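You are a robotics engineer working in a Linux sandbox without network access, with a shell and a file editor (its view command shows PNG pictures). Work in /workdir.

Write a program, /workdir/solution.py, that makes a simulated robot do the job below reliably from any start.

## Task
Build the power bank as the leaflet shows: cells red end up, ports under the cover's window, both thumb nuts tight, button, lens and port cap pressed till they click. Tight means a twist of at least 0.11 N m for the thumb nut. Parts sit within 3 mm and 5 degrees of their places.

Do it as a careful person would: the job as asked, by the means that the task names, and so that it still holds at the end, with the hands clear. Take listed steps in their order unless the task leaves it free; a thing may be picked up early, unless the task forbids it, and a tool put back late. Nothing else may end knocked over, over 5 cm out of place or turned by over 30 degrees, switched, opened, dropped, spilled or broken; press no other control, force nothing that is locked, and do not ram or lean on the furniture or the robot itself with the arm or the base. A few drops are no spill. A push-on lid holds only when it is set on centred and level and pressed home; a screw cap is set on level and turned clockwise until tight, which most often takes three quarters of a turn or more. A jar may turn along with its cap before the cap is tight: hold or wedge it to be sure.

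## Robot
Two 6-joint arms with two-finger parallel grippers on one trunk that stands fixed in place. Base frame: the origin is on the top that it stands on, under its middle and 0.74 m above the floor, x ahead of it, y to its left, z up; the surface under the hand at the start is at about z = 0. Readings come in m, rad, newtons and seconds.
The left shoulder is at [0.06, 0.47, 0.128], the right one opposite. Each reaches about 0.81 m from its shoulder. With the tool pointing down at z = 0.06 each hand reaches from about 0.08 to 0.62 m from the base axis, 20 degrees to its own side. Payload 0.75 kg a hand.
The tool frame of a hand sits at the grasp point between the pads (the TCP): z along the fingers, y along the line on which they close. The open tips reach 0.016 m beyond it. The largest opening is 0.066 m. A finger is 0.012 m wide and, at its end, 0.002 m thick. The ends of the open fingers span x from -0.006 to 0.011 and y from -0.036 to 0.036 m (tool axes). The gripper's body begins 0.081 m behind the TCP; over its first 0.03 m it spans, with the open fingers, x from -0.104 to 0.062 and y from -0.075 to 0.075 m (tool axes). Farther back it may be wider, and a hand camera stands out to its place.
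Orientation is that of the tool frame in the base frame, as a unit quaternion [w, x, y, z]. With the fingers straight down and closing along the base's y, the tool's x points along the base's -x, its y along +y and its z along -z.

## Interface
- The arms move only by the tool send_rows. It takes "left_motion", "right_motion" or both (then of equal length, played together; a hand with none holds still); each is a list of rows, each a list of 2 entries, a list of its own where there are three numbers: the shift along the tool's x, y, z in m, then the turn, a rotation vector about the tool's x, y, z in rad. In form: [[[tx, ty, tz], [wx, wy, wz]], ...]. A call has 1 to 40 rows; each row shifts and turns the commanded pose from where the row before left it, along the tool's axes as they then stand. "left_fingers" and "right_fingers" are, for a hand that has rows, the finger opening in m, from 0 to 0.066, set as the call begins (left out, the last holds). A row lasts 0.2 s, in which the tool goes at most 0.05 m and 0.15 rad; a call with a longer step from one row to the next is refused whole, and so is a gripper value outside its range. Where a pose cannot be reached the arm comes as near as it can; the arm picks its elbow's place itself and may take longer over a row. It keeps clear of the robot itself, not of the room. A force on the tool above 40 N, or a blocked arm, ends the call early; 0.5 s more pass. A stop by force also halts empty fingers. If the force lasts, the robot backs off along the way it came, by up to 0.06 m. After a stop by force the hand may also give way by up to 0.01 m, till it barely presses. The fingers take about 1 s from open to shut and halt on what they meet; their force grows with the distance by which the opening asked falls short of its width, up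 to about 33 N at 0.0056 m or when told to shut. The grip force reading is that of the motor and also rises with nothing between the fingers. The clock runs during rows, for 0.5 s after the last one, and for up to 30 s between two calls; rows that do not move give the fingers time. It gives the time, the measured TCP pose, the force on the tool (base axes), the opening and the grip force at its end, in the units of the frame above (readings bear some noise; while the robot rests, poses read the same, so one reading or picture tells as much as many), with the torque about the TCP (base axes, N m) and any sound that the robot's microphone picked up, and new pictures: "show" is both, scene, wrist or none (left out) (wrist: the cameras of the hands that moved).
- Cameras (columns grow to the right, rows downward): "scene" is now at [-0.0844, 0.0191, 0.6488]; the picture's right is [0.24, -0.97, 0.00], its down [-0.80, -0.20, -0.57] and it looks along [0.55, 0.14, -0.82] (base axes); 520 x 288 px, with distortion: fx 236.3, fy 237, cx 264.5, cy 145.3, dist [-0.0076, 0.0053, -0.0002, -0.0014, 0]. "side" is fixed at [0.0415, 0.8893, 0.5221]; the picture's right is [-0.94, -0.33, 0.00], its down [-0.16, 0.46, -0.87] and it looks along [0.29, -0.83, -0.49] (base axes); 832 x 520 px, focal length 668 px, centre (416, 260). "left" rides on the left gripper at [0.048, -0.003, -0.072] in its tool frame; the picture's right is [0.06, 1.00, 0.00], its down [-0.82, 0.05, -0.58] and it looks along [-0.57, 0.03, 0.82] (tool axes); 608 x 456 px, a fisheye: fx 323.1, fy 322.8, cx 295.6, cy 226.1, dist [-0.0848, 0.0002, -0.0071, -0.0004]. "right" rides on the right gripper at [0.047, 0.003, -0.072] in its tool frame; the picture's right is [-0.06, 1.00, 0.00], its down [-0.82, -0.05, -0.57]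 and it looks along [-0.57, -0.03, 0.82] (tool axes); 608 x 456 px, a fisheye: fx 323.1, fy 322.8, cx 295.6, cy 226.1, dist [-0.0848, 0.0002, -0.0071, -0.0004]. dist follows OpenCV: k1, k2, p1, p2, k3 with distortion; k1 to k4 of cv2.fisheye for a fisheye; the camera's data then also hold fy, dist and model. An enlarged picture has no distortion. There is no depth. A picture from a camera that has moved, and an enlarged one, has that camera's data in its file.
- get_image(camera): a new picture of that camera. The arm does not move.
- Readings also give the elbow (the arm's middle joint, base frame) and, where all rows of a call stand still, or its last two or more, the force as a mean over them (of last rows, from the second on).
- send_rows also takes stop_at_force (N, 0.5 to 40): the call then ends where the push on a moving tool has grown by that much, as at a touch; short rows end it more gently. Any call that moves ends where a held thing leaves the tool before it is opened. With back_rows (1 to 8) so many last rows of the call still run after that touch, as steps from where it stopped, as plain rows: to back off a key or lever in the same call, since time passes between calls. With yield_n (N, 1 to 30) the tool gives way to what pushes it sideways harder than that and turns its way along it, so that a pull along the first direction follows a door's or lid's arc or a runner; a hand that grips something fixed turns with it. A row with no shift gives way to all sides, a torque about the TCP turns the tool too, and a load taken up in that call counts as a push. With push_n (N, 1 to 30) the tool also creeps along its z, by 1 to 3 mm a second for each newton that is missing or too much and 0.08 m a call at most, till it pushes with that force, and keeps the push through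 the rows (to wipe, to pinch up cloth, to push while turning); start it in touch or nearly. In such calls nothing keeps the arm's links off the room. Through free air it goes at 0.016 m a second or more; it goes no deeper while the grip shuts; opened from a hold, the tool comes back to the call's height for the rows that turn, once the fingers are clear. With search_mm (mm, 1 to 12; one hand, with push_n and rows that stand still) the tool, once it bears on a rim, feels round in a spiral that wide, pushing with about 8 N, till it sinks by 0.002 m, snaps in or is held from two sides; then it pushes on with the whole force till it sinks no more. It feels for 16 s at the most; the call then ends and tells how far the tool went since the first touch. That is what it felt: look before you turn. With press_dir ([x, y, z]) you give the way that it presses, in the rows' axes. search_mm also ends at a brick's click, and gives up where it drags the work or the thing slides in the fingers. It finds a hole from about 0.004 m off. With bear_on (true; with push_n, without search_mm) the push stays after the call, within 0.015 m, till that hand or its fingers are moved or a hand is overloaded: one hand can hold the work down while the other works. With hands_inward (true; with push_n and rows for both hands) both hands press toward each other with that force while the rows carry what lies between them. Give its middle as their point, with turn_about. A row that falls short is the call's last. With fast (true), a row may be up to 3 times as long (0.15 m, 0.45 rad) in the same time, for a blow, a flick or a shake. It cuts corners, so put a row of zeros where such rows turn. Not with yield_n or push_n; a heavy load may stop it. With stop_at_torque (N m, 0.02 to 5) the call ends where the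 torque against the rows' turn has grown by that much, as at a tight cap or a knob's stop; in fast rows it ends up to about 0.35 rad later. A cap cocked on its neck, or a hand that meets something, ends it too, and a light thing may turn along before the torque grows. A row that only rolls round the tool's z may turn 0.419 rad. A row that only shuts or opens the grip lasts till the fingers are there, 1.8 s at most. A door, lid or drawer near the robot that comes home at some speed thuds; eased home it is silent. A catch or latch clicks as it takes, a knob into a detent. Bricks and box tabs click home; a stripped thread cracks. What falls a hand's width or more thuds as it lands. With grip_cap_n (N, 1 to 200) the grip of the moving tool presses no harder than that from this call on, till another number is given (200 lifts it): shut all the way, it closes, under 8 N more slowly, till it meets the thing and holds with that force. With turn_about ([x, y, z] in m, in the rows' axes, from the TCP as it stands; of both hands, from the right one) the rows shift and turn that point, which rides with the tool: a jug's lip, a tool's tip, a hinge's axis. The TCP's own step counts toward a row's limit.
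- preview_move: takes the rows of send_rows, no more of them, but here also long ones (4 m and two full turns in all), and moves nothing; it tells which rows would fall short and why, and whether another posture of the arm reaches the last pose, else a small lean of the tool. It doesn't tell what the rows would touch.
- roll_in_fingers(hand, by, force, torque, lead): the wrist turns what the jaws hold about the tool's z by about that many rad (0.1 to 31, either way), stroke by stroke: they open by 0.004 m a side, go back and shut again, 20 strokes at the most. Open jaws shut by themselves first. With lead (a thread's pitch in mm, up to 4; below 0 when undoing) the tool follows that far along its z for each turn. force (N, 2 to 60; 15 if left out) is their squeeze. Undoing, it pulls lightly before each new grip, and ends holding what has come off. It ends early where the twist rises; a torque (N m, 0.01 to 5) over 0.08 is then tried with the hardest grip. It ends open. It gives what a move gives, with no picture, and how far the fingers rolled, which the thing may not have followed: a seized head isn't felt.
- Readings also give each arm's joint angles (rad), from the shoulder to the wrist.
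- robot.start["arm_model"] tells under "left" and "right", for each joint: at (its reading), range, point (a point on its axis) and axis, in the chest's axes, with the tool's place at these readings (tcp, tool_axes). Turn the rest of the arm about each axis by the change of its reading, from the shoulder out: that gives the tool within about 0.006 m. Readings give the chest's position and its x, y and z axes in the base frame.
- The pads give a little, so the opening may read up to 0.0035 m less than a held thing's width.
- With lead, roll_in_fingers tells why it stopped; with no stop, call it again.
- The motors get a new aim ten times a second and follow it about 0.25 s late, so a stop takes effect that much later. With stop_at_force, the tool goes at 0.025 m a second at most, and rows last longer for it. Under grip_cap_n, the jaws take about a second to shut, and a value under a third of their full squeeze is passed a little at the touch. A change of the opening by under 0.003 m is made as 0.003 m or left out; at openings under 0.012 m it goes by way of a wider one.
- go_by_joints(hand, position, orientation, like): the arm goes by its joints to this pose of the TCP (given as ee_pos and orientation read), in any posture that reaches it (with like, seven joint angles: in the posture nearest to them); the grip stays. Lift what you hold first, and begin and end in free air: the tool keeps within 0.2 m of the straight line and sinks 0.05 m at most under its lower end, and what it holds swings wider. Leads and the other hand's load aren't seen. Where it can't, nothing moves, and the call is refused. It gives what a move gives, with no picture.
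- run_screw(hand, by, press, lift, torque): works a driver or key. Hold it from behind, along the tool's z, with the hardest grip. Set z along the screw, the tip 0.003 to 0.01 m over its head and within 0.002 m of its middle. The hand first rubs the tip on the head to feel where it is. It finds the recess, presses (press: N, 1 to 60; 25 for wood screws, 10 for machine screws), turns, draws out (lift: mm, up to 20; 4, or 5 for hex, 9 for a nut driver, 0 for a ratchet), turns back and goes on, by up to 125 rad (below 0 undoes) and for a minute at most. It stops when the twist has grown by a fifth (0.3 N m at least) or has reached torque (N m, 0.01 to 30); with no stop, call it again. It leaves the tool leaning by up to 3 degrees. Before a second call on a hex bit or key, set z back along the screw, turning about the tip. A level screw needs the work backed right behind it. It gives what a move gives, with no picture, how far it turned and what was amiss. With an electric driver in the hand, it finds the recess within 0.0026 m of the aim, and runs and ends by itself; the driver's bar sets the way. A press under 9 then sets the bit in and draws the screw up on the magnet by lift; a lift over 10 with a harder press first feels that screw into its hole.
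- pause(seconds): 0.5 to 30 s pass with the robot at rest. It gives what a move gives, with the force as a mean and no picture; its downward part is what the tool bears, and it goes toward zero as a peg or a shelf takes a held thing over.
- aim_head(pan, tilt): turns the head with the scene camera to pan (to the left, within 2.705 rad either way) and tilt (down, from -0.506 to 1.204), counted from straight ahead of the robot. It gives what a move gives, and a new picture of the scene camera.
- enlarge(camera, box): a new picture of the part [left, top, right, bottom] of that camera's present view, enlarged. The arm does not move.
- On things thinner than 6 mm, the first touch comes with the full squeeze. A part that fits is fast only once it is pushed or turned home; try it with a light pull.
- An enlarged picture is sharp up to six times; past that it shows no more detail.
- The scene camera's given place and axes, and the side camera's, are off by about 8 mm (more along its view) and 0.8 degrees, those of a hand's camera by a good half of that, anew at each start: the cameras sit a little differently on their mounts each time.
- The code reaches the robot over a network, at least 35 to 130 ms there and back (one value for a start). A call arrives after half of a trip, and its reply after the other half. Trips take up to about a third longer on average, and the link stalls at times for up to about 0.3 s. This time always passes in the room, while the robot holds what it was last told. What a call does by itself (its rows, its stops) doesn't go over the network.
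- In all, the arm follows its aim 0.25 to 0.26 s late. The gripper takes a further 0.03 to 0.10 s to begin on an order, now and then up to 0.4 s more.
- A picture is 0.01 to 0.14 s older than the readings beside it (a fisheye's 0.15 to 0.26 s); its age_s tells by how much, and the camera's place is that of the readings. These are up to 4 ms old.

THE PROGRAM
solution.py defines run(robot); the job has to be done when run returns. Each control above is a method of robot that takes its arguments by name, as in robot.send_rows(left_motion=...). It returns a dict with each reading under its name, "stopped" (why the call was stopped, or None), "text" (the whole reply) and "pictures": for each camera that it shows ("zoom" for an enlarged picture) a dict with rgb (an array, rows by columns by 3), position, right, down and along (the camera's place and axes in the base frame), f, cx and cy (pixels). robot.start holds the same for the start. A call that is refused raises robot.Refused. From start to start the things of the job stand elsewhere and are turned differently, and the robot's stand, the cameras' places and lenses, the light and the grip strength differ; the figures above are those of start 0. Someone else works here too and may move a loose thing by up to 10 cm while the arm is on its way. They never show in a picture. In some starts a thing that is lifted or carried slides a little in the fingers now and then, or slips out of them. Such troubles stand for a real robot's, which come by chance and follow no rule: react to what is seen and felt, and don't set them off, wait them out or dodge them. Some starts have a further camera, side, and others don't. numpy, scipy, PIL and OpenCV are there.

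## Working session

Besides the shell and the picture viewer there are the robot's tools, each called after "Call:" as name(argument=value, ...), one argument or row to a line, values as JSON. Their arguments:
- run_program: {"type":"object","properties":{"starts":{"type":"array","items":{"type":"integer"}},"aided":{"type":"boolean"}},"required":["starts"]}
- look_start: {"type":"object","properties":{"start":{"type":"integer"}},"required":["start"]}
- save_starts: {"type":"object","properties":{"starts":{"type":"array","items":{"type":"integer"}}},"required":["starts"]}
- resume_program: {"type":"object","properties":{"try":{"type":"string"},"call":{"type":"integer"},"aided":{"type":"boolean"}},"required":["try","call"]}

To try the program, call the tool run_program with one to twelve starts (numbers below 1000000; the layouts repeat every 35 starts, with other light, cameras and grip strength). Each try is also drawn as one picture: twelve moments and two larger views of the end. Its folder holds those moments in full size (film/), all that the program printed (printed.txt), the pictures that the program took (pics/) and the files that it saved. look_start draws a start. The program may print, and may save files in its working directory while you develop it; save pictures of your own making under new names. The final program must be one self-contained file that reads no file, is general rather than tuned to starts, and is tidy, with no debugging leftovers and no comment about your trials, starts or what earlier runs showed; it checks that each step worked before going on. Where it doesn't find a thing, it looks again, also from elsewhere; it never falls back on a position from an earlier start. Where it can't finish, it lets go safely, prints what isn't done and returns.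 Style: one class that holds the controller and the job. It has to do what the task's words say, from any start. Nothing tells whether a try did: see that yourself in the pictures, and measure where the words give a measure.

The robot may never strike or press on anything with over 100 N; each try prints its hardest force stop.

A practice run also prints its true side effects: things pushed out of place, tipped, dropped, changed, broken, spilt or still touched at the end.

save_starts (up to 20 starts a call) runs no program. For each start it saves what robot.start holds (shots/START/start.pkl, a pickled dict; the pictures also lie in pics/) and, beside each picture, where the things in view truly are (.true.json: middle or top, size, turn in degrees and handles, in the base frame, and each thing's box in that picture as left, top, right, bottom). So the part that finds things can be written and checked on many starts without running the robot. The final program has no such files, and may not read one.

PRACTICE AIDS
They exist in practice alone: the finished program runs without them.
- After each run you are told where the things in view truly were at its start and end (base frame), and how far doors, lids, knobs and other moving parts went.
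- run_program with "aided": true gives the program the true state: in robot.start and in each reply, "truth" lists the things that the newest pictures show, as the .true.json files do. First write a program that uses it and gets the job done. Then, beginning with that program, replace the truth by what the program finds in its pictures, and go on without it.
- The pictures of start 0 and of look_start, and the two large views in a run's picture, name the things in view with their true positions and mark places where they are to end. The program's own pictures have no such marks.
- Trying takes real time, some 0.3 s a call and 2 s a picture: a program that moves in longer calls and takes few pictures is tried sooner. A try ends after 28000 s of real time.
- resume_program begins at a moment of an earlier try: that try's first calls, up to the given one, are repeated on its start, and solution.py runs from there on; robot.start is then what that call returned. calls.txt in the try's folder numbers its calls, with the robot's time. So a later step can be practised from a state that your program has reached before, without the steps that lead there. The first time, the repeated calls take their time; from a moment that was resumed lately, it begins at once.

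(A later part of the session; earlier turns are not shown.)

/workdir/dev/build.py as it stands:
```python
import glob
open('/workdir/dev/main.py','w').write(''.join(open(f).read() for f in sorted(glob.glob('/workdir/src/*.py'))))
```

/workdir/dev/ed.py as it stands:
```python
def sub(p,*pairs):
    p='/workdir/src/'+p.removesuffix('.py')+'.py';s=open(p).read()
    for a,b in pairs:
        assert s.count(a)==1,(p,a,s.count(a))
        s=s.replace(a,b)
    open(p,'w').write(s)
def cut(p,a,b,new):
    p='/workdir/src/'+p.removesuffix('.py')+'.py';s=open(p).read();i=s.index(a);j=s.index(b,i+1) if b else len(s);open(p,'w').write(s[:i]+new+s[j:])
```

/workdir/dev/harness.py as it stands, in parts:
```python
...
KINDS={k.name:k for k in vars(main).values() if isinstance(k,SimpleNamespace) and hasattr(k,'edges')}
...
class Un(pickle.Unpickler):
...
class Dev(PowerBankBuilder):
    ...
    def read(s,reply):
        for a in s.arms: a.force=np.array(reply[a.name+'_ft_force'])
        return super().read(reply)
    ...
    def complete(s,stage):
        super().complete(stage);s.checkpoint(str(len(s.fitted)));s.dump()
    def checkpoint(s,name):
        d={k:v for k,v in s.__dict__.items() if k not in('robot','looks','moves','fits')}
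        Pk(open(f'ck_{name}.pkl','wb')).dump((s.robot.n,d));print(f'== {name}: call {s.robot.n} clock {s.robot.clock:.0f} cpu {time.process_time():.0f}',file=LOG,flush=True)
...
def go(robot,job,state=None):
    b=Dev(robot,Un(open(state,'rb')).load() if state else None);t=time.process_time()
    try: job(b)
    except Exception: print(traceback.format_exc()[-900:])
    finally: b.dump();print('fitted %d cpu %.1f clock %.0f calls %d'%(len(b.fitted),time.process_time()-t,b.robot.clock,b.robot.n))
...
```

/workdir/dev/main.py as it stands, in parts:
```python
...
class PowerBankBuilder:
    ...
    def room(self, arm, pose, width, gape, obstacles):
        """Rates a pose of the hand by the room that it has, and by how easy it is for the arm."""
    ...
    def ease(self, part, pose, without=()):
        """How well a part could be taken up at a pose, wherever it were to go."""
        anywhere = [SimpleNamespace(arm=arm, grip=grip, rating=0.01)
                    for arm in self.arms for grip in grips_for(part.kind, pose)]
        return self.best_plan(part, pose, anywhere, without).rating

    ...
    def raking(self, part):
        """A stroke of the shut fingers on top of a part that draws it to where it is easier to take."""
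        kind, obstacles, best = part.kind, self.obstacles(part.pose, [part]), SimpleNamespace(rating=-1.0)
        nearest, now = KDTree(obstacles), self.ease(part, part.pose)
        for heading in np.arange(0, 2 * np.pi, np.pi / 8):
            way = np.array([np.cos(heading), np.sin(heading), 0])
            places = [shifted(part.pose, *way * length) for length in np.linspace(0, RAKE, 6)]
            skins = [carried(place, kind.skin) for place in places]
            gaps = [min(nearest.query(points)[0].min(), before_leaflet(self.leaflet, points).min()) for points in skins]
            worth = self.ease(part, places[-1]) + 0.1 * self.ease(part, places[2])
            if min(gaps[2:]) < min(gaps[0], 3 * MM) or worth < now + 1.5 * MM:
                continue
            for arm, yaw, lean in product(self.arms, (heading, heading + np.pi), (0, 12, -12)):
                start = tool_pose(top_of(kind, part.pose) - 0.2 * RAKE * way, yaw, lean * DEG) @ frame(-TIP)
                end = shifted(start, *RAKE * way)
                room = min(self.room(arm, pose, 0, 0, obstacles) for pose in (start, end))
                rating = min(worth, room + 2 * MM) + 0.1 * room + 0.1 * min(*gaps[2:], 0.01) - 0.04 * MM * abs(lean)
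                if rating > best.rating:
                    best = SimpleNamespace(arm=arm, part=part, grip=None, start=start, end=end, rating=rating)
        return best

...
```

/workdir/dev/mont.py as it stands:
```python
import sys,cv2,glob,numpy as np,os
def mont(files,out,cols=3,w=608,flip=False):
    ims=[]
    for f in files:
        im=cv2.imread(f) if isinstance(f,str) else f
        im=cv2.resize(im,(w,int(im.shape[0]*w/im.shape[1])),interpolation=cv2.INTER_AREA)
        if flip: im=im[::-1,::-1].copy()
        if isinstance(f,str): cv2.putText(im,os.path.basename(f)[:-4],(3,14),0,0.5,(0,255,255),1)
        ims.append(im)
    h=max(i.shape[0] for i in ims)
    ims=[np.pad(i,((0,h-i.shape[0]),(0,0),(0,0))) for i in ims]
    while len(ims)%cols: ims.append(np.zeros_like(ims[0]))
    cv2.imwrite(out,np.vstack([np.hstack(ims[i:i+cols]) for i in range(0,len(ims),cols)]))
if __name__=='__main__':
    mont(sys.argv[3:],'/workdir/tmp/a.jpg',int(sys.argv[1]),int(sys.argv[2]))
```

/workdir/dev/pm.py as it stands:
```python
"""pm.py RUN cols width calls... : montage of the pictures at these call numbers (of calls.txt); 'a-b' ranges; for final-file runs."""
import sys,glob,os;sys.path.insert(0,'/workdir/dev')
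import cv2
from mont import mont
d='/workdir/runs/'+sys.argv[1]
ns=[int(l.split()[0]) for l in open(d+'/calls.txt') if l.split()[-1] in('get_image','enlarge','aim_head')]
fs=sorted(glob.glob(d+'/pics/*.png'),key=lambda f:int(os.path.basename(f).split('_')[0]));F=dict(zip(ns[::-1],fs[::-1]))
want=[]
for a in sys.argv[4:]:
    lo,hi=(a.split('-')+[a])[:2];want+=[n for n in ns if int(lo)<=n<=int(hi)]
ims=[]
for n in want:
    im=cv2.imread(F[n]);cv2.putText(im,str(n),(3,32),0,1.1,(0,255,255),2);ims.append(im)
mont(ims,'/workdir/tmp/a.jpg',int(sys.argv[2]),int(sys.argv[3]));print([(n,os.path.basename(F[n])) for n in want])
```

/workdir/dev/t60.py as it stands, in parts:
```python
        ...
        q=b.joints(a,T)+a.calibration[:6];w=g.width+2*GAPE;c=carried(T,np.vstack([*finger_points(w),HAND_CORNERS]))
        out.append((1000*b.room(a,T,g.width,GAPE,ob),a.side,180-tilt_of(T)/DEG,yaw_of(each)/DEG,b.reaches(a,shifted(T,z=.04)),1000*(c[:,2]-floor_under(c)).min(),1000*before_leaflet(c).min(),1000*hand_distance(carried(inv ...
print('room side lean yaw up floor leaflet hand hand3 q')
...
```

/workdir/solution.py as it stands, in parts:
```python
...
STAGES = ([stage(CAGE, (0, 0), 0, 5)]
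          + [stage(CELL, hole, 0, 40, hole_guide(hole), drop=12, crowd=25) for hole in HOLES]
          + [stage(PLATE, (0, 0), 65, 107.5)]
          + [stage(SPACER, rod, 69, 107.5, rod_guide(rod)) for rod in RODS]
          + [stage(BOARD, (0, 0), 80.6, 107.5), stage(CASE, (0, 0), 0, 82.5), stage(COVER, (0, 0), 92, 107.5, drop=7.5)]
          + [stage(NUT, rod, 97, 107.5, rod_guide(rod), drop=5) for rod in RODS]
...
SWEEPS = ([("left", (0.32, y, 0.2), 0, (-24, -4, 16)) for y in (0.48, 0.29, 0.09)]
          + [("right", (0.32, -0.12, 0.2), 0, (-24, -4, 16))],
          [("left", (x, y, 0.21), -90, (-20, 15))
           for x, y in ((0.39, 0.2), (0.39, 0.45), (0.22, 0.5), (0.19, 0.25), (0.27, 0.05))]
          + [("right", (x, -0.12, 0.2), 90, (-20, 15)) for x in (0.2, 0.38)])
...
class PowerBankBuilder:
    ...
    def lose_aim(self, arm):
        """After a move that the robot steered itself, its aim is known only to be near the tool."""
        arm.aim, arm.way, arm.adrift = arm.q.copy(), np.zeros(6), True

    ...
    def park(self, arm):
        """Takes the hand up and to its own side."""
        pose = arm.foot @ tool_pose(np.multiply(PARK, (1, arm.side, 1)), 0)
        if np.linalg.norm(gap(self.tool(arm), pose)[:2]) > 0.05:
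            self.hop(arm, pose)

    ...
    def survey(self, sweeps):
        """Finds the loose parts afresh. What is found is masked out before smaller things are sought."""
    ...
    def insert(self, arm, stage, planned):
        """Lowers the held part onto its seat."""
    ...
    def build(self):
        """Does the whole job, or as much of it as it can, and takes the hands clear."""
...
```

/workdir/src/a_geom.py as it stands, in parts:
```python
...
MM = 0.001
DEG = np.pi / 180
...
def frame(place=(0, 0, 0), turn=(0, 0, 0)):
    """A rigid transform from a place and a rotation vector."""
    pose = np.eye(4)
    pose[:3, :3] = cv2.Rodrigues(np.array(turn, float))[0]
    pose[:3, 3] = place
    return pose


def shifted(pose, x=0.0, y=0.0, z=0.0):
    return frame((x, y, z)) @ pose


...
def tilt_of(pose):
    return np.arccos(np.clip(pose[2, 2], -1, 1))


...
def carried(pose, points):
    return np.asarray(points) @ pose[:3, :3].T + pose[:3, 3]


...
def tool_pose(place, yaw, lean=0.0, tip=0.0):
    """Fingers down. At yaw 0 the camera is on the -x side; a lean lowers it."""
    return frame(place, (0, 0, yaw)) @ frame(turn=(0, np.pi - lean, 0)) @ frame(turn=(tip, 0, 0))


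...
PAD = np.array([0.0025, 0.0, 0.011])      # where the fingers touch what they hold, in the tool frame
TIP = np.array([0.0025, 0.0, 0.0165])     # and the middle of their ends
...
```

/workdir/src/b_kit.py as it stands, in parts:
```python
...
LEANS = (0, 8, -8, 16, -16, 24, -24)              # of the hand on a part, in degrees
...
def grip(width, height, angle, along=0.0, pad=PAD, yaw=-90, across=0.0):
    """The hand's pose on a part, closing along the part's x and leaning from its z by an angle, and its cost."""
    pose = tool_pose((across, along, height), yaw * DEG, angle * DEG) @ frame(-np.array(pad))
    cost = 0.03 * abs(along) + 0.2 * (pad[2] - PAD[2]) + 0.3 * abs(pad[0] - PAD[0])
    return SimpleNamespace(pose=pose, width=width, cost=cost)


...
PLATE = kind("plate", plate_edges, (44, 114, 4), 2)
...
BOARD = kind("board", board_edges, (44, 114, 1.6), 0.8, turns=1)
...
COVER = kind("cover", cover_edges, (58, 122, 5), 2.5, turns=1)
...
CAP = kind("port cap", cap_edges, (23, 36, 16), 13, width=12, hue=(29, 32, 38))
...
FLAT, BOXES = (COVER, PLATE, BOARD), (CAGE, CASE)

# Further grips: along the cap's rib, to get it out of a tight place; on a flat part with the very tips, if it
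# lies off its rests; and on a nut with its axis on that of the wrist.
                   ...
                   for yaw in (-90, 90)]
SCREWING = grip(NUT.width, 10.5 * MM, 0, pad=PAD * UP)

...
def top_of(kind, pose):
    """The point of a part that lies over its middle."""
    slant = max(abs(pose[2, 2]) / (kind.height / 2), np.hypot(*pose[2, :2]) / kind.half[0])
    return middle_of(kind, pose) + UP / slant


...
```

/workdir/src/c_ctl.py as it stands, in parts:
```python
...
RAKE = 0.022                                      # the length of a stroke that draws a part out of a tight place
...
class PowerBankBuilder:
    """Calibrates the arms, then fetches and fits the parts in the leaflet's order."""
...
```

```bash
cd /workdir; for s in 7024 7025 7028 7029 123457; do echo == $s; cat runs/055_start$s/printed.txt | cut -c1-150; tail -1 runs/055_start$s/calls.txt; python3 -c "
import pickle;print(pickle.load(open('tmp/w$s.pkl','rb'))[:3])" ; ls runs/056_start$s | tr '\n' ' '; done; ls runs/05[789]*; cat runs/059_start7024/solution.py
```

```text
== 7024
cover: the fingers did not close on it
cover: it is not to be seen
cover: it is not to be seen
cover: it is not to be seen
cover: it is not to be seen
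Stopped: cover: it is not to be seen. Not fitted: cover, thumb nut, thumb nut, button, lens, port cap
919 1247.5 s send_rows
calls.txt ck_1.pkl ck_10.pkl ck_11.pkl ck_12.pkl ck_13.pkl ck_14.pkl ck_15.pkl ck_16.pkl ck_17.pkl ck_18.pkl ck_19.pkl ck_2.pkl ck_20.pkl ck_3.pkl ck_4.pkl ck_5.pkl ck_6.pkl ck_7.pkl ck_8.pkl ck_9.pkl dev.pkl film film.png log.txt pics printed.txt solution.py == 7025
cover: it slipped out of the fingers
cover: there is no room for the fingers
cover: there is no room for the fingers
cover: there is no room for the fingers
cover: there is no room for the fingers
Stopped: cover: there is no room for the fingers. Not fitted: cover, thumb nut, thumb nut, button, lens, port cap
948 1328.1 s send_rows
[853, 856, 859]
calls.txt ck_1.pkl ck_10.pkl ck_11.pkl ck_12.pkl ck_13.pkl ck_14.pkl ck_15.pkl ck_16.pkl ck_17.pkl ck_18.pkl ck_19.pkl ck_2.pkl ck_20.pkl ck_3.pkl ck_4.pkl ck_5.pkl ck_6.pkl ck_7.pkl ck_8.pkl ck_9.pkl dev.pkl film film.png log.txt pics printed.txt solution.py == 7028
cage: it slipped out of the fingers
cage: it is not to be seen
cage: it is not to be seen
cage: it is not to be seen
cage: it is not to be seen
Stopped: cage: it is not to be seen. Not fitted: cage, cell, cell, cell, cell, cell, cell, cell, cell, plate, spacer, spacer, board, case, cover, thum
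475 666.6 s send_rows
[395, 398, 401]
calls.txt ck_1.pkl ck_10.pkl ck_11.pkl ck_12.pkl ck_13.pkl ck_14.pkl ck_15.pkl ck_16.pkl ck_17.pkl ck_18.pkl ck_19.pkl ck_2.pkl ck_20.pkl ck_3.pkl ck_4.pkl ck_5.pkl ck_6.pkl ck_7.pkl ck_8.pkl ck_9.pkl dev.pkl film film.png log.txt pics printed.txt solution.py == 7029
cell: it slipped out of the fingers
cell: it slipped out of the fingers
cell: there is no room for the fingers
cell: there is no room for the fingers
cell: there is no room for the fingers
cell: there is no room for the fingers
Stopped: cell: there is no room for the fingers. Not fitted: cell, plate, spacer, spacer, board, case, cover, thumb nut, thumb nut, button, lens, port
935 1311.9 s send_rows
[856, 859, 862]
calls.txt ck_1.pkl ck_10.pkl ck_11.pkl ck_12.pkl ck_13.pkl ck_14.pkl ck_15.pkl ck_16.pkl ck_17.pkl ck_18.pkl ck_19.pkl ck_2.pkl ck_20.pkl ck_3.pkl ck_4.pkl ck_5.pkl ck_6.pkl ck_7.pkl ck_8.pkl ck_9.pkl dev.pkl film film.png log.txt pics printed.txt solution.py == 123457
thumb nut: there is no room for the fingers
thumb nut: there is no room for the fingers
thumb nut: there is no room for the fingers
thumb nut: there is no room for the fingers
thumb nut: there is no room for the fingers
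Stopped: thumb nut: there is no room for the fingers. Not fitted: thumb nut, button, lens, port cap
1173 1841.7 s send_rows
[1093, 1096, 1099]
calls.txt ck_1.pkl ck_10.pkl ck_11.pkl ck_12.pkl ck_13.pkl ck_14.pkl ck_15.pkl ck_16.pkl ck_17.pkl ck_18.pkl ck_19.pkl ck_2.pkl ck_20.pkl ck_3.pkl ck_4.pkl ck_5.pkl ck_6.pkl ck_7.pkl ck_8.pkl ck_9.pkl dev.pkl film film.png log.txt pics printed.txt solution.py runs/057_start7028:
calls.txt
film
film.png
pics
printed.txt
solution.py

runs/058_start7024:
calls.txt
film
film.png
pics
printed.txt
solution.py

runs/059_start7024:
calls.txt
film
film.png
pics
printed.txt
solution.py
import numpy as np
def show(robot,tag):
    r=robot.get_image(camera='left')
    t=r['truth']; t=t['things'] if isinstance(t,dict) else t
    print(tag,[(x['name'],x['centre'],x['yaw'],x.get('tilt')) for x in t if x['name'] in('top cover','orange case')])
def rd(r): print({k:r[k] for k in('left_ee_pos','left_orientation','left_grip_width','left_ft_force','left_joint angles')})
def run(robot):
    rd(robot.pause(seconds=.5));show(robot,'now')
    try: robot.enlarge(camera='side',box=[200,150,500,400])
    except Exception as e: print(e)
    robot.get_image(camera='scene')Traceback (most recent call last):
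  File "<string>", line 2, in <module>
    import pickle;print(pickle.load(open('tmp/w7024.pkl','rb'))[:3])
                                    ~~~~^^^^^^^^^^^^^^^^^^^^^^
FileNotFoundError: [Errno 2] No such file or directory: 'tmp/w7024.pkl'
```

```bash
cd /workdir; cat > dev/res.py <<'EOF'
import sys; sys.path.insert(0,'/workdir/dev')
from harness import *
CK,FITTED,MORE='%s',%d,%d
def job(b):
    b.fitted=b.fitted[:FITTED];b.parts=[];b.robot.n=0;b.read(b.robot.pause(seconds=.5))
    for a in b.arms: b.lose_aim(a);a.held=a.plan=None
    b.survey(SWEEPS[:1]);b.checkpoint('s')
    for st in STAGES[FITTED:FITTED+MORE]: b.complete(st)
    for a in b.arms: b.park(a)
def run(robot): go(robot,job,CK)
EOF
cat > dev/mkres.sh <<'EOF'
#!/bin/bash
# mkres.sh RUN CK FITTED MORE
cd /workdir; python3 dev/build.py; python3 -c "print(open('dev/res.py').read()%('/workdir/runs/$1/ck_$2.pkl',$3,$4))" > solution.py
EOF
chmod +x dev/mkres.sh; dev/mkres.sh 056_start7028 1 0 2; sed -n 118,135p runs/055_start7028/calls.txt; sed -n 388,396p runs/055_start7028/calls.txt
```

```text
118 167.5 s pause
119 167.6 s get_image
120 167.7 s enlarge
121 169.9 s send_rows
122 170.7 s go_by_joints
123 175.0 s send_rows
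124 180.5 s send_rows
125 181.5 s pause
126 181.6 s get_image
127 181.7 s enlarge
128 187.2 s send_rows
129 188.4 s pause
130 188.5 s get_image
131 188.6 s enlarge
132 192.6 s send_rows
133 195.8 s send_rows
134 196.9 s pause
135 197.0 s get_image
388 539.4 s send_rows
389 540.5 s pause
390 540.6 s get_image
391 557.2 s send_rows
392 558.0 s go_by_joints
393 559.6 s send_rows
394 560.7 s pause
395 560.8 s get_image
396 562.0 s send_rows
```

Call:
resume_program(
  try="055_start7028",
  call=392,
)

```text
start 7028: the program ran to its end; ended at 894 s after 201 calls; force stops 0; side effects: none; picture: runs/060_start7028/film.png
truly, at the start (base frame, m): cell cage middle [0.446, 0.289, 0.028], turned -151.0 degrees; cell middle [0.272, 0.52, 0.009], turned 0.0 degrees; cell middle [0.248, 0.39, 0.041], turned -90.0 degrees; cell middle [0.248, 0.34, 0.041], turned -90.0 degrees; cell middle [0.248, 0.29, 0.041], turned -90.0 degrees; cell middle [0.3, 0.44, 0.041], turned -90.0 degrees; cell middle [0.321, 0.395, 0.041], turned -140.0 degrees; cell middle [0.3, 0.34, 0.041], turned -90.0 degrees; cell middle [0.339, 0.277, 0.041], turned -34.0 degrees; contact plate middle [0.251, 0.01, 0.022], turned -90.0 degrees; spacer middle [0.254, -0.105, 0.014], turned 82.0 degrees; spacer middle [0.262, -0.132, 0.014], turned 56.0 degrees; charger board middle [0.331, 0.01, 0.026], turned -90.0 degrees; orange case middle [0.413, 0.405, 0.054], turned -90.0 degrees; top cover middle [0.418, 0.01, 0.026], turned -90.0 degrees; thumb nut middle [0.319, -0.079, 0.015], turned 73.0 degrees
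truly, at the end (base frame, m): cell cage middle [0.307, 0.171, 0.036], turned -90.0 degrees; cell middle [0.272, 0.52, 0.009], turned 0.0 degrees; cell middle [0.248, 0.39, 0.041], turned -90.0 degrees; cell middle [0.248, 0.34, 0.041], turned -90.0 degrees; cell middle [0.318, 0.139, 0.049], turned -164.0 degrees; cell middle [0.3, 0.44, 0.041], turned -90.0 degrees; cell middle [0.321, 0.395, 0.041], turned -140.0 degrees; cell middle [0.3, 0.34, 0.041], turned -90.0 degrees; cell middle [0.339, 0.277, 0.041], turned -34.0 degrees; contact plate middle [0.251, 0.01, 0.022], turned -90.0 degrees; spacer middle [0.254, -0.105, 0.014], turned 82.0 degrees; spacer middle [0.262, -0.132, 0.014], turned 56.0 degrees; charger board middle [0.331, 0.01, 0.026], turned -90.0 degrees; orange case middle [0.413, 0.405, 0.054], turned -90.0 degrees; top cover middle [0.418, 0.01, 0.026], turned -90.0 degrees; thumb nut middle [0.319, -0.079, 0.015], turned 73.0 degrees
fitted 2 cpu 25.7 clock 894 calls 201
```

```bash
cd /workdir; grep -v "nudge\|^[0-9]* line" runs/060_start7028/log.txt | cut -c1-260 | head -50
```

```text
40 mat [ 0.27 -0.46 -0.03 -0.27 -0.22  0.01] 0.79
49 identify cage [441.5 216.5  31. ] ['cage t90 y-119 z31 0.95 324', 'cage t90 y-119 z31 0.95 324', 'cage t90 y-119 z31 0.95 324', 'cage t90 y-119 z31 0.95 324', 'cage t90 y-119 z31 0.95 322']
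58 identify cell [270.5  519.5    9.04] ['cell t90 y-180 z9 0.68 76', 'cell t90 y0 z9 0.63 38', 'cell t0 y180 z32 0.12 -136']
66 identify port cap [408.5 158.   16. ] ['port t0 y180 z16 0.92 141', 'port t0 y180 z16 0.92 141', 'port t0 y180 z16 0.92 141']
75 identify button [ 443.  -107.5   14. ] ['butt t0 y180 z14 1.00 96', 'butt t180 y100 z14 0.75 64', 'butt t90 y37 z14 0.77 52', 'butt t90 y41 z14 0.76 50', 'butt t90 y-49 z14 0.76 50']
84 identify lens [381.5 104.   14. ] ['lens t0 y180 z14 1.00 96', 'lens t180 y-4 z14 0.75 64', 'lens t78 y-174 z14 0.69 36', 'lens t101 y6 z14 0.57 18', 'lens t82 y-160 z17 0.59 18']
93 identify thumb nut [320.  -79.   14.5] ['thum t0 y180 z14 0.86 86', 'thum t101 y-96 z18 0.60 24', 'thum t180 y-77 z15 0.48 -4', 'thum t99 y125 z18 0.47 -11', 'thum t90 y138 z17 0.44 -16']
101 identify thumb nut [ 479.  -149.5    6.5] ['thum t0 y180 z7 0.77 64', 'thum t90 y36 z9 0.49 -1', 'thum t172 y50 z8 0.48 -4', 'lens t0 y180 z6 0.41 -18', 'thum t90 y129 z9 0.39 -27']
109 identify spacer [ 254.  -104.5   14. ] ['spac t0 y180 z14 0.98 122', 'spac t90 y-49 z14 0.48 -6', 'spac t90 y131 z14 0.47 -8', 'spac t90 y-49 z14 0.47 -8', 'spac t90 y132 z14 0.46 -10']
117 identify spacer [ 261.5 -131.5   14. ] ['spac t0 y180 z14 0.98 122', 'spac t90 y131 z14 0.52 4', 'spac t90 y130 z14 0.51 2', 'spac t90 y-50 z14 0.51 2', 'spac t90 y-49 z14 0.50 0']
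117 survey case 413 405 54 y-0 t0; cage 443 216 31 y151 t90; cover 418 10 23 y0 t0; plate 251 10 22 y-0 t0; board 331 10 21 y-0 t0; cell 248 290 40 y164 t0; cell 248 339 40 y-169 t0; cell 339 277 40 y-135 t0; cell 299 439 40 y175 t0; cell 300 340 40 y19 t0; ce
== s: call 117 clock 750 cpu 18
117   level [np.float64(-999.5)]
117   level [np.float64(3.5)]
117 PLAN left cage shift 3.5 alpha 90 [425.48 225.76  31.19] [370.  550.   11.5] tilts 8 60
122 measure cage [ 0.07 -0.23  0.2   0.7  -3.93  1.4 ] 1.0 1.0
125 at grip [-0.33  0.36  0.43 -1.47  0.93  0.8 ]
126 shut 0.0389 [-0.35  0.46  0.51 -1.54  0.53 -0.32]
134 held cage [ 0.06 -0.24  0.19 -1.68 -8.93  0.86] 1.0 from plan [-0.71  0.51  0.14  1.    8.92  1.62]
138 set [ 0.36  0.2   0.44 -0.7   6.86 -3.34] [-12.5  -3.8   6.2]
148 identify cage [360.48 550.24  29.33] ['cage t0 y180 z20 1.00 484', 'cage t0 y180 z20 1.00 484', 'cage t0 y180 z20 1.00 484', 'cage t91 y96 z22 0.42 -68', 'cage t89 y-175 z22 0.26 -138']
148   level [np.float64(5.1)]
148 PLAN left cage fit 5.1 alpha 8 [370.65 548.84   0.  ] [307.   170.13  15.93] tilts 8 8
152 measure cage [-0.23 -0.08  0.65 -2.33 -2.25  1.48] 1.0 1.0
156 at grip [ 0.24 -0.34 -0.14  0.14  6.76 -6.47]
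157 shut 0.0454 [ 0.21 -0.33 -0.06  0.17  7.15 -7.81]
162 held cage [ 0.23 -0.24  0.01 -8.    1.26 -6.84] 0.99 from plan [ 0.24 -0.51 -0.1  -7.99  1.21 -6.86]
166 in [-0.05  0.85 -4.74  5.87  0.67 -4.53] [-4.2  5.4  5.7]
166 down [-0.05  0.85  0.26  5.87  0.67 -4.53] [-4.2  5.4  5.7] 0.0454
172 stack [-0.97  0.88 -0.08 -0.   -0.   -0.35] 1.0 48
172 inspect cage [  0.97  -0.03  -0.33  -7.36 -32.76  -2.27] 0.93
== 1: call 172 clock 853 cpu 25
172   level [np.float64(4.8), np.float64(4.8), np.float64(4.8), np.float64(4.8), np.float64(4.8), np.float64(4.8), np.float64(4.8), np.float64(-153.2)]
172 PLAN left cell fit 4.8 alpha 0 [247.87 289.66   8.  ] [317.61 139.07  27.92] tilts 0 0
176 measure cell [ 0.28  0.41 -0.04 -3.1   1.13  1.79] 0.77 0.71
179 at grip [-0.23  1.18 -0.42  2.04 -3.06  0.01]
180 shut 0.0168 [-0.18  1.14  0.42  1.84  1.45  1.14]
187 held cell [-0.82  0.14  0.24  1.24 20.99  0.14] 0.91 from plan [-0.78 -0.12  0.65 -9.49 18.76  0.  ]
188 stack [-0.89  0.56 -0.06 -0.   -0.   -0.42] 1.0 24
193 in [ 0.51  0.25 -5.47  7.58  6.73  2.85] [ 0.7 -1.6  3.6]
194 down [ 0.25  0.35 -0.03  1.56 -1.54  3.25] [ 3.  -1.5  4.5] 0.0168
200 stack [-0.97  0.53 -0.   -0.   -0.   -0.67] 1.0 48
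200 inspect cell [ 0.79 -0.15 -0.95  4.5  -1.6   0.32] 0.62
== 2: call 200 clock 891 cpu 26
```

View /workdir/runs/060_start7028/film.png

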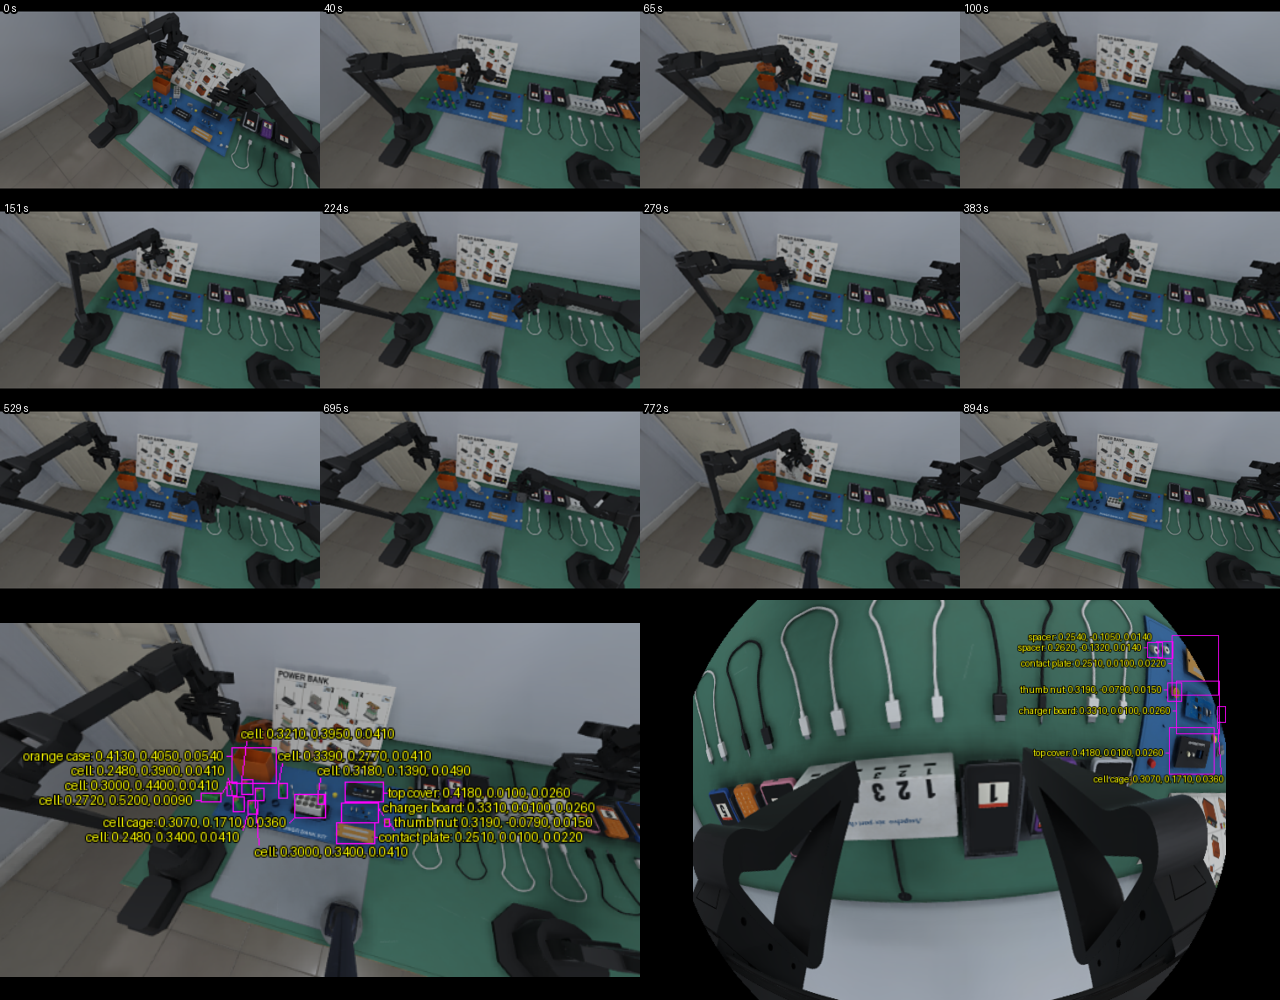

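```bash
cd /workdir; dev/mkres.sh 056_start7025 14 14 1; sed -n 846,853p runs/055_start7025/calls.txt
```

```text
846 1192.1 s send_rows
847 1193.2 s pause
848 1193.3 s get_image
849 1193.4 s enlarge
850 1199.2 s send_rows
851 1200.8 s send_rows
852 1201.9 s pause
853 1202.0 s get_image
```

Call:
resume_program(
  try="055_start7025",
  call=850,
)

```text
start 7025: the program ran to its end; ended at 1893 s after 489 calls; force stops 0; side effects: none; picture: runs/061_start7025/film.png
truly, at the start (base frame, m): cell cage middle [0.457, 0.296, 0.028], turned 69.0 degrees; cell middle [0.238, 0.467, 0.041], turned -166.0 degrees; cell middle [0.248, 0.39, 0.041], turned -90.0 degrees; cell middle [0.248, 0.34, 0.041], turned -90.0 degrees; cell middle [0.248, 0.29, 0.041], turned -90.0 degrees; cell middle [0.3, 0.44, 0.041], turned -90.0 degrees; cell middle [0.3, 0.39, 0.041], turned -90.0 degrees; cell middle [0.3, 0.34, 0.041], turned -90.0 degrees; cell middle [0.331, 0.28, 0.041], turned 69.0 degrees; contact plate middle [0.251, 0.01, 0.022], turned -90.0 degrees; spacer middle [0.28, -0.118, 0.014], turned 4.0 degrees; spacer middle [0.227, -0.109, 0.014], turned 138.0 degrees; charger board middle [0.331, 0.01, 0.026], turned -90.0 degrees; orange case middle [0.388, 0.39, 0.054], turned 179.0 degrees; top cover middle [0.418, 0.01, 0.026], turned -90.0 degrees; thumb nut middle [0.227, -0.072, 0.015], turned -154.0 degrees
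truly, at the end (base frame, m): cell cage middle [0.308, 0.17, 0.036], turned 91.0 degrees; cell middle [0.319, 0.16, 0.048], turned 102.0 degrees; cell middle [0.319, 0.139, 0.048], turned -178.0 degrees; cell middle [0.318, 0.202, 0.048], turned -116.0 degrees; cell middle [0.318, 0.181, 0.048], turned -121.0 degrees; cell middle [0.298, 0.138, 0.048], turned -123.0 degrees; cell middle [0.298, 0.16, 0.048], turned -123.0 degrees; cell middle [0.296, 0.201, 0.048], turned -17.0 degrees; cell middle [0.297, 0.18, 0.048], turned 175.0 degrees; contact plate middle [0.308, 0.17, 0.083], turned -89.0 degrees; spacer middle [0.307, 0.222, 0.091], turned 169.0 degrees; spacer middle [0.309, 0.118, 0.091], turned 141.0 degrees; charger board middle [0.308, 0.17, 0.103], turned -89.0 degrees; orange case middle [0.307, 0.17, 0.062], turned 91.0 degrees; top cover middle [0.375, 0.179, 0.022], turned -96.0 degrees; thumb nut middle [0.227, -0.072, 0.015], turned -154.0 degrees
75 stage 14 MISHAP there is no room for the fingers
cover: there is no room for the fingers
129 stage 14 MISHAP there is no room for the fingers
cover: there is no room for the fingers
229 stage 14 MISHAP there is no room for the fingers
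cover: there is no room for the fingers
328 stage 14 MISHAP there is no room for the fingers
cover: there is no room for the fingers
489 stage 14 MISHAP there is no room for the fingers
cover: there is no room for the fingers
Traceback (most recent call last):
  File "/workdir/dev/harness.py", line 55, in go
    try: job(b)
         ~~~^^^
  File "solution.py", line 8, in job
    for st in STAGES[FITTED:FITTED+MORE]: b.complete(st)
                                          ~~~~~~~~~~^^^^
  File "/workdir/dev/harness.py", line 47, in complete
    super().complete(stage);s.checkpoint(str(len(s.fitted)));s.dump()
    ~~~~~~~~~~~~~~~~^^^^^^^
  File "/workdir/dev/main.py", line 1838, in complete
    raise Unfinished(f"{stage.kind.name}: {mishaps[-1] if mishaps else 'the hand cannot take it'}")
main.Unfinished: cover: there is no room for the fingers

fitted 14 cpu 63.0 clock 1892 calls 489
```

```bash
cd /workdir; grep -v "nudge\|^[0-9]* line\|identify" runs/061_start7025/log.txt | cut -c1-260 | head -12; cat > dev/t86.py <<'EOF'
from off import *
n,d=Un(open(f'/workdir/runs/{sys.argv[1]}/ck_{sys.argv[2]}.pkl','rb')).load();b=PowerBankBuilder.__new__(PowerBankBuilder);b.__dict__.update(d);b.note=print
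kind=[k for k in KINDS.values() if k.name.startswith(sys.argv[3])][0];part=[p for p in b.parts if p.kind is kind][0]
obstacles=b.obstacles(part.pose,[part]);nearest=KDTree(obstacles);print('now',1000*b.ease(part,part.pose),1000*top_of(kind,part.pose),tilt_of(part.pose)/DEG)
for heading in np.arange(0,2*np.pi,np.pi/8):
    way=np.array([np.cos(heading),np.sin(heading),0]);places=[shifted(part.pose,*way*l) for l in np.linspace(0,RAKE,6)]
    gaps=[nearest.query(carried(p,kind.skin))[0].min() for p in places]
    rooms=[b.room(a,tool_pose(top_of(kind,part.pose)-.2*RAKE*way,yaw,lean*DEG)@frame(-TIP),0,0,obstacles) for a in b.arms[:1] for yaw in(heading,heading+np.pi) for lean in(0,12,-12)]
    print(round(heading/DEG),1000*np.array(gaps),'%.1f %.1f'%(1000*b.ease(part,places[2]),1000*b.ease(part,places[-1])),1000*np.array(rooms))
EOF
cd dev; python3 t86.py 061_start7025 s cover; python3 pm.py 061_start7025 3 420 $(awk '$4=="get_image"{print $1}' ../runs/061_start7025/calls.txt | awk '$1>850' | sed -n '5p;8p;9p')
```

```text
40 mat [ 0.3  -0.22  0.18  0.08 -0.13  0.29] 0.95
75 survey cover 372 177 20 y-4 t7; port cap 419 136 16 y16 t0; button 431 -92 14 y180 t0; thumb nut 227 -72 14 y180 t0; thumb nut 381 -92 14 y180 t0
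== s: call 75 clock 1313 cpu 9
75   level [np.float64(-19.0)]
75   level [np.float64(-20.5)]
75 MISHAP there is no room for the fingers
113 mat [ 0.2  -0.2   0.2   0.07 -0.15  0.34] 0.94
129 survey cover 372 177 20 y-4 t7; port cap 419 136 16 y16 t0; button 431 -92 14 y180 t0; thumb nut 227 -72 14 y180 t0; thumb nut 381 -93 14 y180 t0
129   level [np.float64(-19.0)]
129   level [np.float64(-20.5)]
129 MISHAP there is no room for the fingers
213 mat [ 0.11 -0.33  0.09  0.28 -0.41  0.23] 0.86
now -18.223516825829293 [372.17 177.17  22.43] 7.3230659367701545
0 [1.14 1.48 0.95 1.47 0.79 0.93] -20.1 -7.6 [ -1.58 -16.86   4.26  -3.92   4.31 -17.03]
22 [1.14 0.23 0.75 0.82 1.33 1.33] -19.5 -9.1 [ -7.5  -19.81   3.24  -7.61   3.07 -19.86]
45 [1.14 1.05 1.09 1.19 0.38 1.17] -18.6 -13.5 [-10.95 -19.54  -2.04 -10.95  -2.11 -19.62]
68 [1.14 1.83 0.97 1.22 0.68 0.37] -17.1 -20.1 [ -9.67 -16.41  -4.49  -9.55  -4.44 -17.87]
90 [1.14 1.59 1.01 1.64 1.08 1.37] -18.3 -18.5 [ -4.45 -13.32 -12.55  -4.21 -12.37 -13.05]
112 [1.14 1.17 0.89 0.36 0.63 0.38] -16.0 -14.9 [ -8.04  -2.56 -17.15  -7.69 -14.36  -2.19]
135 [1.14 0.46 0.29 0.38 0.39 0.39] -15.5 -15.1 [-1000.   -1000.   -1000.      -6.23   -15.88     1.83]
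158 [1.14 1.34 0.17 0.79 0.31 0.43] -15.3 -15.4 [ -3.99   3.9  -19.35  -2.32 -15.17   4.28]
180 [1.14 0.18 0.17 0.17 0.5  0.86] -15.0 -15.4 [ -3.93   4.44 -16.72  -0.89 -15.7    4.44]
202 [1.14 1.47 0.34 1.12 0.33 0.43] -14.7 -15.4 [ -3.87   4.05 -20.42  -3.75 -14.99   4.23]
225 [1.14 0.49 0.3  0.38 0.57 0.3 ] -15.3 -15.1 [ -6.84   1.29 -21.45  -6.83 -16.72   1.36]
247 [1.14 0.78 1.42 0.32 0.85 0.54] -15.7 -15.2 [ -7.29  -1.8  -19.7   -7.41 -14.24  -1.84]
270 [1.14 1.27 1.42 1.05 1.68 1.82] -17.8 -18.2 [ -4.15 -10.76 -13.05  -4.38 -13.32 -10.92]
292 [1.14 1.23 0.84 1.38 0.24 0.45] -17.0 -19.7 [ -9.83 -16.26  -4.58 -10.18  -4.95 -16.57]
315 [1.14 1.02 1.   1.07 0.87 0.99] -18.4 -13.8 [  -10.22   -19.55    -2.55 -1000.   -1000.   -1000.  ]
337 [1.14 0.4  0.45 0.49 1.51 1.49] -19.5 -9.2 [ -8.17 -18.98   2.93  -8.52   2.56 -19.3 ]
[(867, '926_left.png'), (876, '936_left.png'), (879, '939_left.png')]
```

View /workdir/tmp/a.jpg

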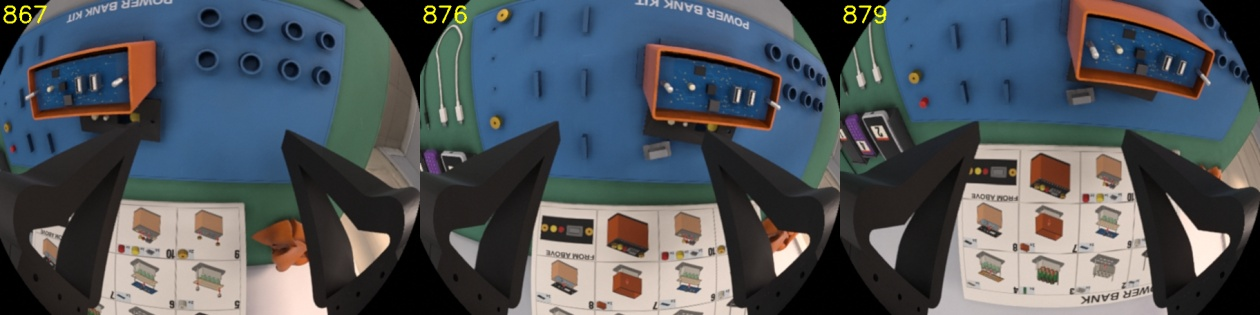

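```bash
cd /workdir; cat > /tmp/e4.py <<'EOF'
import sys;sys.path.insert(0,'/workdir/dev')
from ed import *
cut('b_kit',"# Further grips: along","SCREWING =",'''# Further grips, to get a part out of a tight place: along the cap's rib, on the cover's posts, the board's ports
# and the plate's middle bar, and on a flat part with the very tips. A nut is turned on the axis of the wrist.
CAP.grips += [grip(24 * MM, (13 + abs(lean) / 16) * MM, lean, yaw=0) for lean in LEANS]
COVER.grips += [grip(25.5 * MM, (11.2 + abs(lean) / 16) * MM, lean, -21.7 * MM, yaw=yaw)
                for lean in LEANS[:5] for yaw in (0, 180)]
BOARD.grips += [grip(21.4 * MM, 10 * MM, lean, 18.1 * MM, yaw=yaw) for lean in LEANS for yaw in (0, 180)]
PLATE.grips += [grip(11.5 * MM, 2 * MM, 0, along * MM, (PAD[0], 0, 0.015)) for along in (0, 25, -25)]
for flat in FLAT:
    flat.grips += [grip(flat.width, 0.4 * flat.height, 0, pad=(PAD[0], 0, 0.0162 - 0.4 * flat.height), yaw=yaw)
                   for yaw in (-90, 90)]
''')
sub('e_plan',
("""            if min(gaps[2:]) < min(gaps[0], 3 * MM) or worth < now + 1.5 * MM:
""","""            if min(gaps) < 2.5 * MM or worth < now + 1.5 * MM:
"""),
("""            places = [shifted(part.pose, *way * length) for length in np.linspace(0, RAKE, 6)]
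""","""            places = [shifted(part.pose, *way * length) for length in np.linspace(0.4, 1, 4) * RAKE]
"""),
("""0.1 * self.ease(part, places[2])""","""0.1 * self.ease(part, places[0])"""),
("""0.1 * min(*gaps[2:], 0.01)""","""0.1 * min(*gaps, 0.01)"""))
EOF
python3 /tmp/e4.py; python3 dev/build.py; cd dev; sed -i 's/before_leaflet(c)/before_leaflet(b.leaflet,c)/' t60.py; python3 t60.py 061_start7025 s cover; ./mkres.sh 056_start7025 14 14 1
```

```text
[371.98 177.42  17.43] [[ 0.99  0.07  0.08]
 [-0.06  0.99 -0.1 ]
 [-0.08  0.1   0.99]]
room side lean yaw up floor leaflet hand hand3 q
[ 4.44  1.   21.47 -3.8   1.    9.85 51.48 11.75 11.75  0.74  0.63  1.33  0.15  1.53  0.66]
[ 4.19  1.   21.47 -3.8   1.    9.85 96.39 12.91 13.04  0.75  0.62  1.35  0.15  1.53 -2.48]
[  3.96   1.    13.91  -3.8    1.    10.06 108.11   7.31   7.31   0.78   0.54   1.46   0.07   1.38  -2.44]
[ 3.91  1.   13.91 -3.8   1.   10.06 65.27  4.42  4.42  0.78  0.55  1.44  0.07  1.39  0.7 ]
[-1.89  1.    7.32 -3.8   1.   10.41 80.67 -1.57 -1.57  0.82  0.48  1.55 -0.02  1.24  0.76]
[ -3.99   1.     7.32  -3.8    1.    10.41 120.28  -3.43  -3.43   0.83   0.47   1.57  -0.01   1.24  -2.38]
[-6.76  1.    6.42 -3.8   1.   11.08 97.7  -6.41 -6.41  0.87  0.42  1.65 -0.12  1.11  0.85]
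[-12.12   1.     6.42  -3.8    1.    11.08 133.36 -11.55 -11.55   0.87   0.41   1.67  -0.12   1.1   -2.29]
[-18.38   1.    12.51  -3.8    1.    10.71 115.72 -17.78 -17.78   0.91   0.37   1.75  -0.25   0.99   0.97]
[-18.71   1.    12.51  -3.8    1.    10.71 142.96 -17.93 -17.93   0.92   0.36   1.76  -0.25   0.98  -2.16]
  level [np.float64(-19.0)]
  level [np.float64(-1.3)]
left cover -1.2906704514188414 [0.37 0.18 0.02] [0.39 0.31 0.01] 2.428502082824707
```

Call:
resume_program(
  try="055_start7025",
  call=850,
)

```text
start 7025: the program ran to its end; ended at 1393 s after 124 calls; force stops 0; side effects: none; picture: runs/062_start7025/film.png
truly, at the start (base frame, m): cell cage middle [0.457, 0.296, 0.028], turned 69.0 degrees; cell middle [0.238, 0.467, 0.041], turned -166.0 degrees; cell middle [0.248, 0.39, 0.041], turned -90.0 degrees; cell middle [0.248, 0.34, 0.041], turned -90.0 degrees; cell middle [0.248, 0.29, 0.041], turned -90.0 degrees; cell middle [0.3, 0.44, 0.041], turned -90.0 degrees; cell middle [0.3, 0.39, 0.041], turned -90.0 degrees; cell middle [0.3, 0.34, 0.041], turned -90.0 degrees; cell middle [0.331, 0.28, 0.041], turned 69.0 degrees; contact plate middle [0.251, 0.01, 0.022], turned -90.0 degrees; spacer middle [0.28, -0.118, 0.014], turned 4.0 degrees; spacer middle [0.227, -0.109, 0.014], turned 138.0 degrees; charger board middle [0.331, 0.01, 0.026], turned -90.0 degrees; orange case middle [0.388, 0.39, 0.054], turned 179.0 degrees; top cover middle [0.418, 0.01, 0.026], turned -90.0 degrees; thumb nut middle [0.227, -0.072, 0.015], turned -154.0 degrees
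truly, at the end (base frame, m): contact plate middle [0.308, 0.17, 0.083], turned -89.0 degrees; charger board middle [0.308, 0.17, 0.103], turned -89.0 degrees; orange case middle [0.307, 0.17, 0.062], turned 91.0 degrees; top cover middle [0.308, 0.17, 0.113], turned -89.0 degrees; thumb nut middle [0.227, -0.072, 0.015], turned -154.0 degrees; thumb nut middle [0.381, -0.092, 0.015], turned -90.0 degrees; button cap middle [0.431, -0.092, 0.014], turned -90.0 degrees; port cap middle [0.419, 0.137, 0.016], turned -74.0 degrees; small flat plug middle [0.366, -0.432, 0.004], turned -90.0 degrees; white charging lead middle [0.267, -0.458, 0.002]; wide plug middle [0.367, -0.484, 0.005], turned -90.0 degrees; wide plug middle [0.367, -0.36, 0.005], turned -90.0 degrees; black charging lead middle [0.267, -0.334, 0.002]; round pin plug middle [0.37, -0.308, 0.005], turned -90.0 degrees; wide plug middle [0.367, -0.556, 0.005], turned -90.0 degrees; black phone middle [0.501, -0.372, 0.032], turned -90.0 degrees
fitted 15 cpu 13.7 clock 1393 calls 124
```

```bash
cd /workdir; grep -v "nudge\|^[0-9]* line\|identify" runs/062_start7025/log.txt | cut -c1-200 | head -22; dev/mkres.sh 056_start7029 8 8 1; sed -n 850,856p runs/055_start7029/calls.txt
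```

```text
40 mat [ 0.05 -0.24  0.19  0.19 -0.3   0.3 ] 0.94
75 survey cover 372 177 20 y-4 t7; port cap 419 136 16 y16 t0; button 431 -92 14 y180 t0; thumb nut 227 -73 14 y180 t0; thumb nut 381 -92 14 y180 t0
== s: call 75 clock 1312 cpu 8
75   level [np.float64(-18.7)]
75   level [np.float64(-1.3)]
75 PLAN left cover shift -1.3 alpha 16 [371.97 177.45  17.07] [390. 310.   8.] tilts 21 16
80 measure cover [ 0.41 -0.12 -0.01  0.83  6.4  -1.6 ] 0.66 0.77
84 at grip [-1.04 -0.65  0.27  3.82  4.31 -2.79]
85 shut 0.024 [-1.06 -0.35  0.78  2.83  7.68 -0.7 ]
90 held cover [ -0.23  -0.     0.12 -10.08  10.45   1.43] 0.87 from plan [-0.86  0.2   1.12  3.99 13.96  1.43]
94 set [ 0.25 -0.24  0.47 -0.16 -1.41 -4.47] [-6.6  2.   4.4]
96   level [np.float64(-1.1)]
96   level [np.float64(-1.2)]
96 PLAN left cover fit -1.1 alpha 0 [390.25 309.77   8.  ] [307.77 169.56 115.56] tilts 0 0
102 measure cover [-0.25  0.34 -0.23 -0.3  -3.19 -4.02] 0.99 1.0
106 at grip [ 1.25  0.64 -0.11  0.14 -1.23 -5.06]
107 shut 0.0568 [ 1.02  0.67 -0.04  0.28 -1.29 -4.53]
112 held cover [  0.11  -0.07   0.01   4.19 -10.22  -4.12] 0.99 from plan [  0.11  -1.07  -0.03   4.1  -10.26  -4.12]
117 in [ 0.24 -0.13 -7.23 10.81 14.    3.  ] [-1.8  3.   1.7]
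117 down [ 0.24 -0.13  0.77 10.81 14.    3.  ] [-1.8  3.   1.7] 0.0568
123 stack [-0.93 -0.07  0.25 -0.01 -0.02 22.74] 0.88 194
123 inspect cover [ -0.11   0.04   0.25   0.03 -17.06  -4.9 ] 0.97
850 1176.0 s send_rows
851 1177.1 s pause
852 1177.1 s get_image
853 1200.1 s send_rows
854 1201.7 s send_rows
855 1202.7 s pause
856 1202.8 s get_image
```

Call:
resume_program(
  try="055_start7029",
  call=853,
)

```text
start 7029: the program ran to its end; ended at 2044 s after 559 calls; force stops 0; side effects: none; picture: runs/063_start7029/film.png
truly, at the start (base frame, m): cell cage middle [0.448, 0.276, 0.028], turned 137.0 degrees; cell middle [0.237, 0.459, 0.041], turned 169.0 degrees; cell middle [0.248, 0.39, 0.041], turned -90.0 degrees; cell middle [0.248, 0.34, 0.041], turned -90.0 degrees; cell middle [0.248, 0.29, 0.041], turned -90.0 degrees; cell middle [0.3, 0.44, 0.041], turned -90.0 degrees; cell middle [0.3, 0.39, 0.041], turned -90.0 degrees; cell middle [0.3, 0.34, 0.041], turned -90.0 degrees; cell middle [0.336, 0.297, 0.041], turned 28.0 degrees; contact plate middle [0.251, 0.01, 0.022], turned -90.0 degrees; spacer middle [0.208, -0.15, 0.006], turned -158.0 degrees; spacer middle [0.199, -0.08, 0.006], turned 17.0 degrees; charger board middle [0.331, 0.01, 0.026], turned -90.0 degrees; orange case middle [0.413, 0.405, 0.054], turned -90.0 degrees; top cover middle [0.418, 0.01, 0.026], turned -90.0 degrees; thumb nut middle [0.288, -0.113, 0.015], turned 73.0 degrees
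truly, at the end (base frame, m): cell cage middle [0.307, 0.171, 0.036], turned -90.0 degrees; cell middle [0.296, 0.181, 0.049], turned -130.0 degrees; cell middle [0.318, 0.181, 0.049], turned -150.0 degrees; cell middle [0.509, 0.226, 0.009], turned -2.0 degrees; cell middle [0.318, 0.139, 0.049], turned -172.0 degrees; cell middle [0.297, 0.139, 0.049], turned -107.0 degrees; cell middle [0.318, 0.16, 0.049], turned -165.0 degrees; cell middle [0.297, 0.16, 0.049], turned -100.0 degrees; cell middle [0.318, 0.203, 0.049], turned 2.0 degrees; contact plate middle [0.251, 0.01, 0.022], turned -90.0 degrees; spacer middle [0.208, -0.15, 0.006], turned -158.0 degrees; spacer middle [0.199, -0.08, 0.006], turned 17.0 degrees; charger board middle [0.331, 0.01, 0.026], turned -90.0 degrees; orange case middle [0.413, 0.405, 0.054], turned -90.0 degrees; top cover middle [0.418, 0.01, 0.026], turned -90.0 degrees; thumb nut middle [0.288, -0.113, 0.015], turned 73.0 degrees
272 stage 8 MISHAP there is no room for the fingers
cell: there is no room for the fingers
310 stage 8 MISHAP there is no room for the fingers
cell: there is no room for the fingers
392 stage 8 MISHAP there is no room for the fingers
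cell: there is no room for the fingers
475 stage 8 MISHAP there is no room for the fingers
cell: there is no room for the fingers
559 stage 8 MISHAP there is no room for the fingers
cell: there is no room for the fingers
Traceback (most recent call last):
  File "/workdir/dev/harness.py", line 55, in go
    try: job(b)
         ~~~^^^
  File "solution.py", line 8, in job
    for st in STAGES[FITTED:FITTED+MORE]: b.complete(st)
                                          ~~~~~~~~~~^^^^
  File "/workdir/dev/harness.py", line 47, in complete
    super().complete(stage);s.checkpoint(str(len(s.fitted)));s.dump()
    ~~~~~~~~~~~~~~~~^^^^^^^
  File "/workdir/dev/main.py", line 1842, in complete
    raise Unfinished(f"{stage.kind.name}: {mishaps[-1] if mishaps else 'the hand cannot take it'}")
main.Unfinished: cell: there is no room for the fingers

fitted 8 cpu 185.0 clock 2044 calls 559
```

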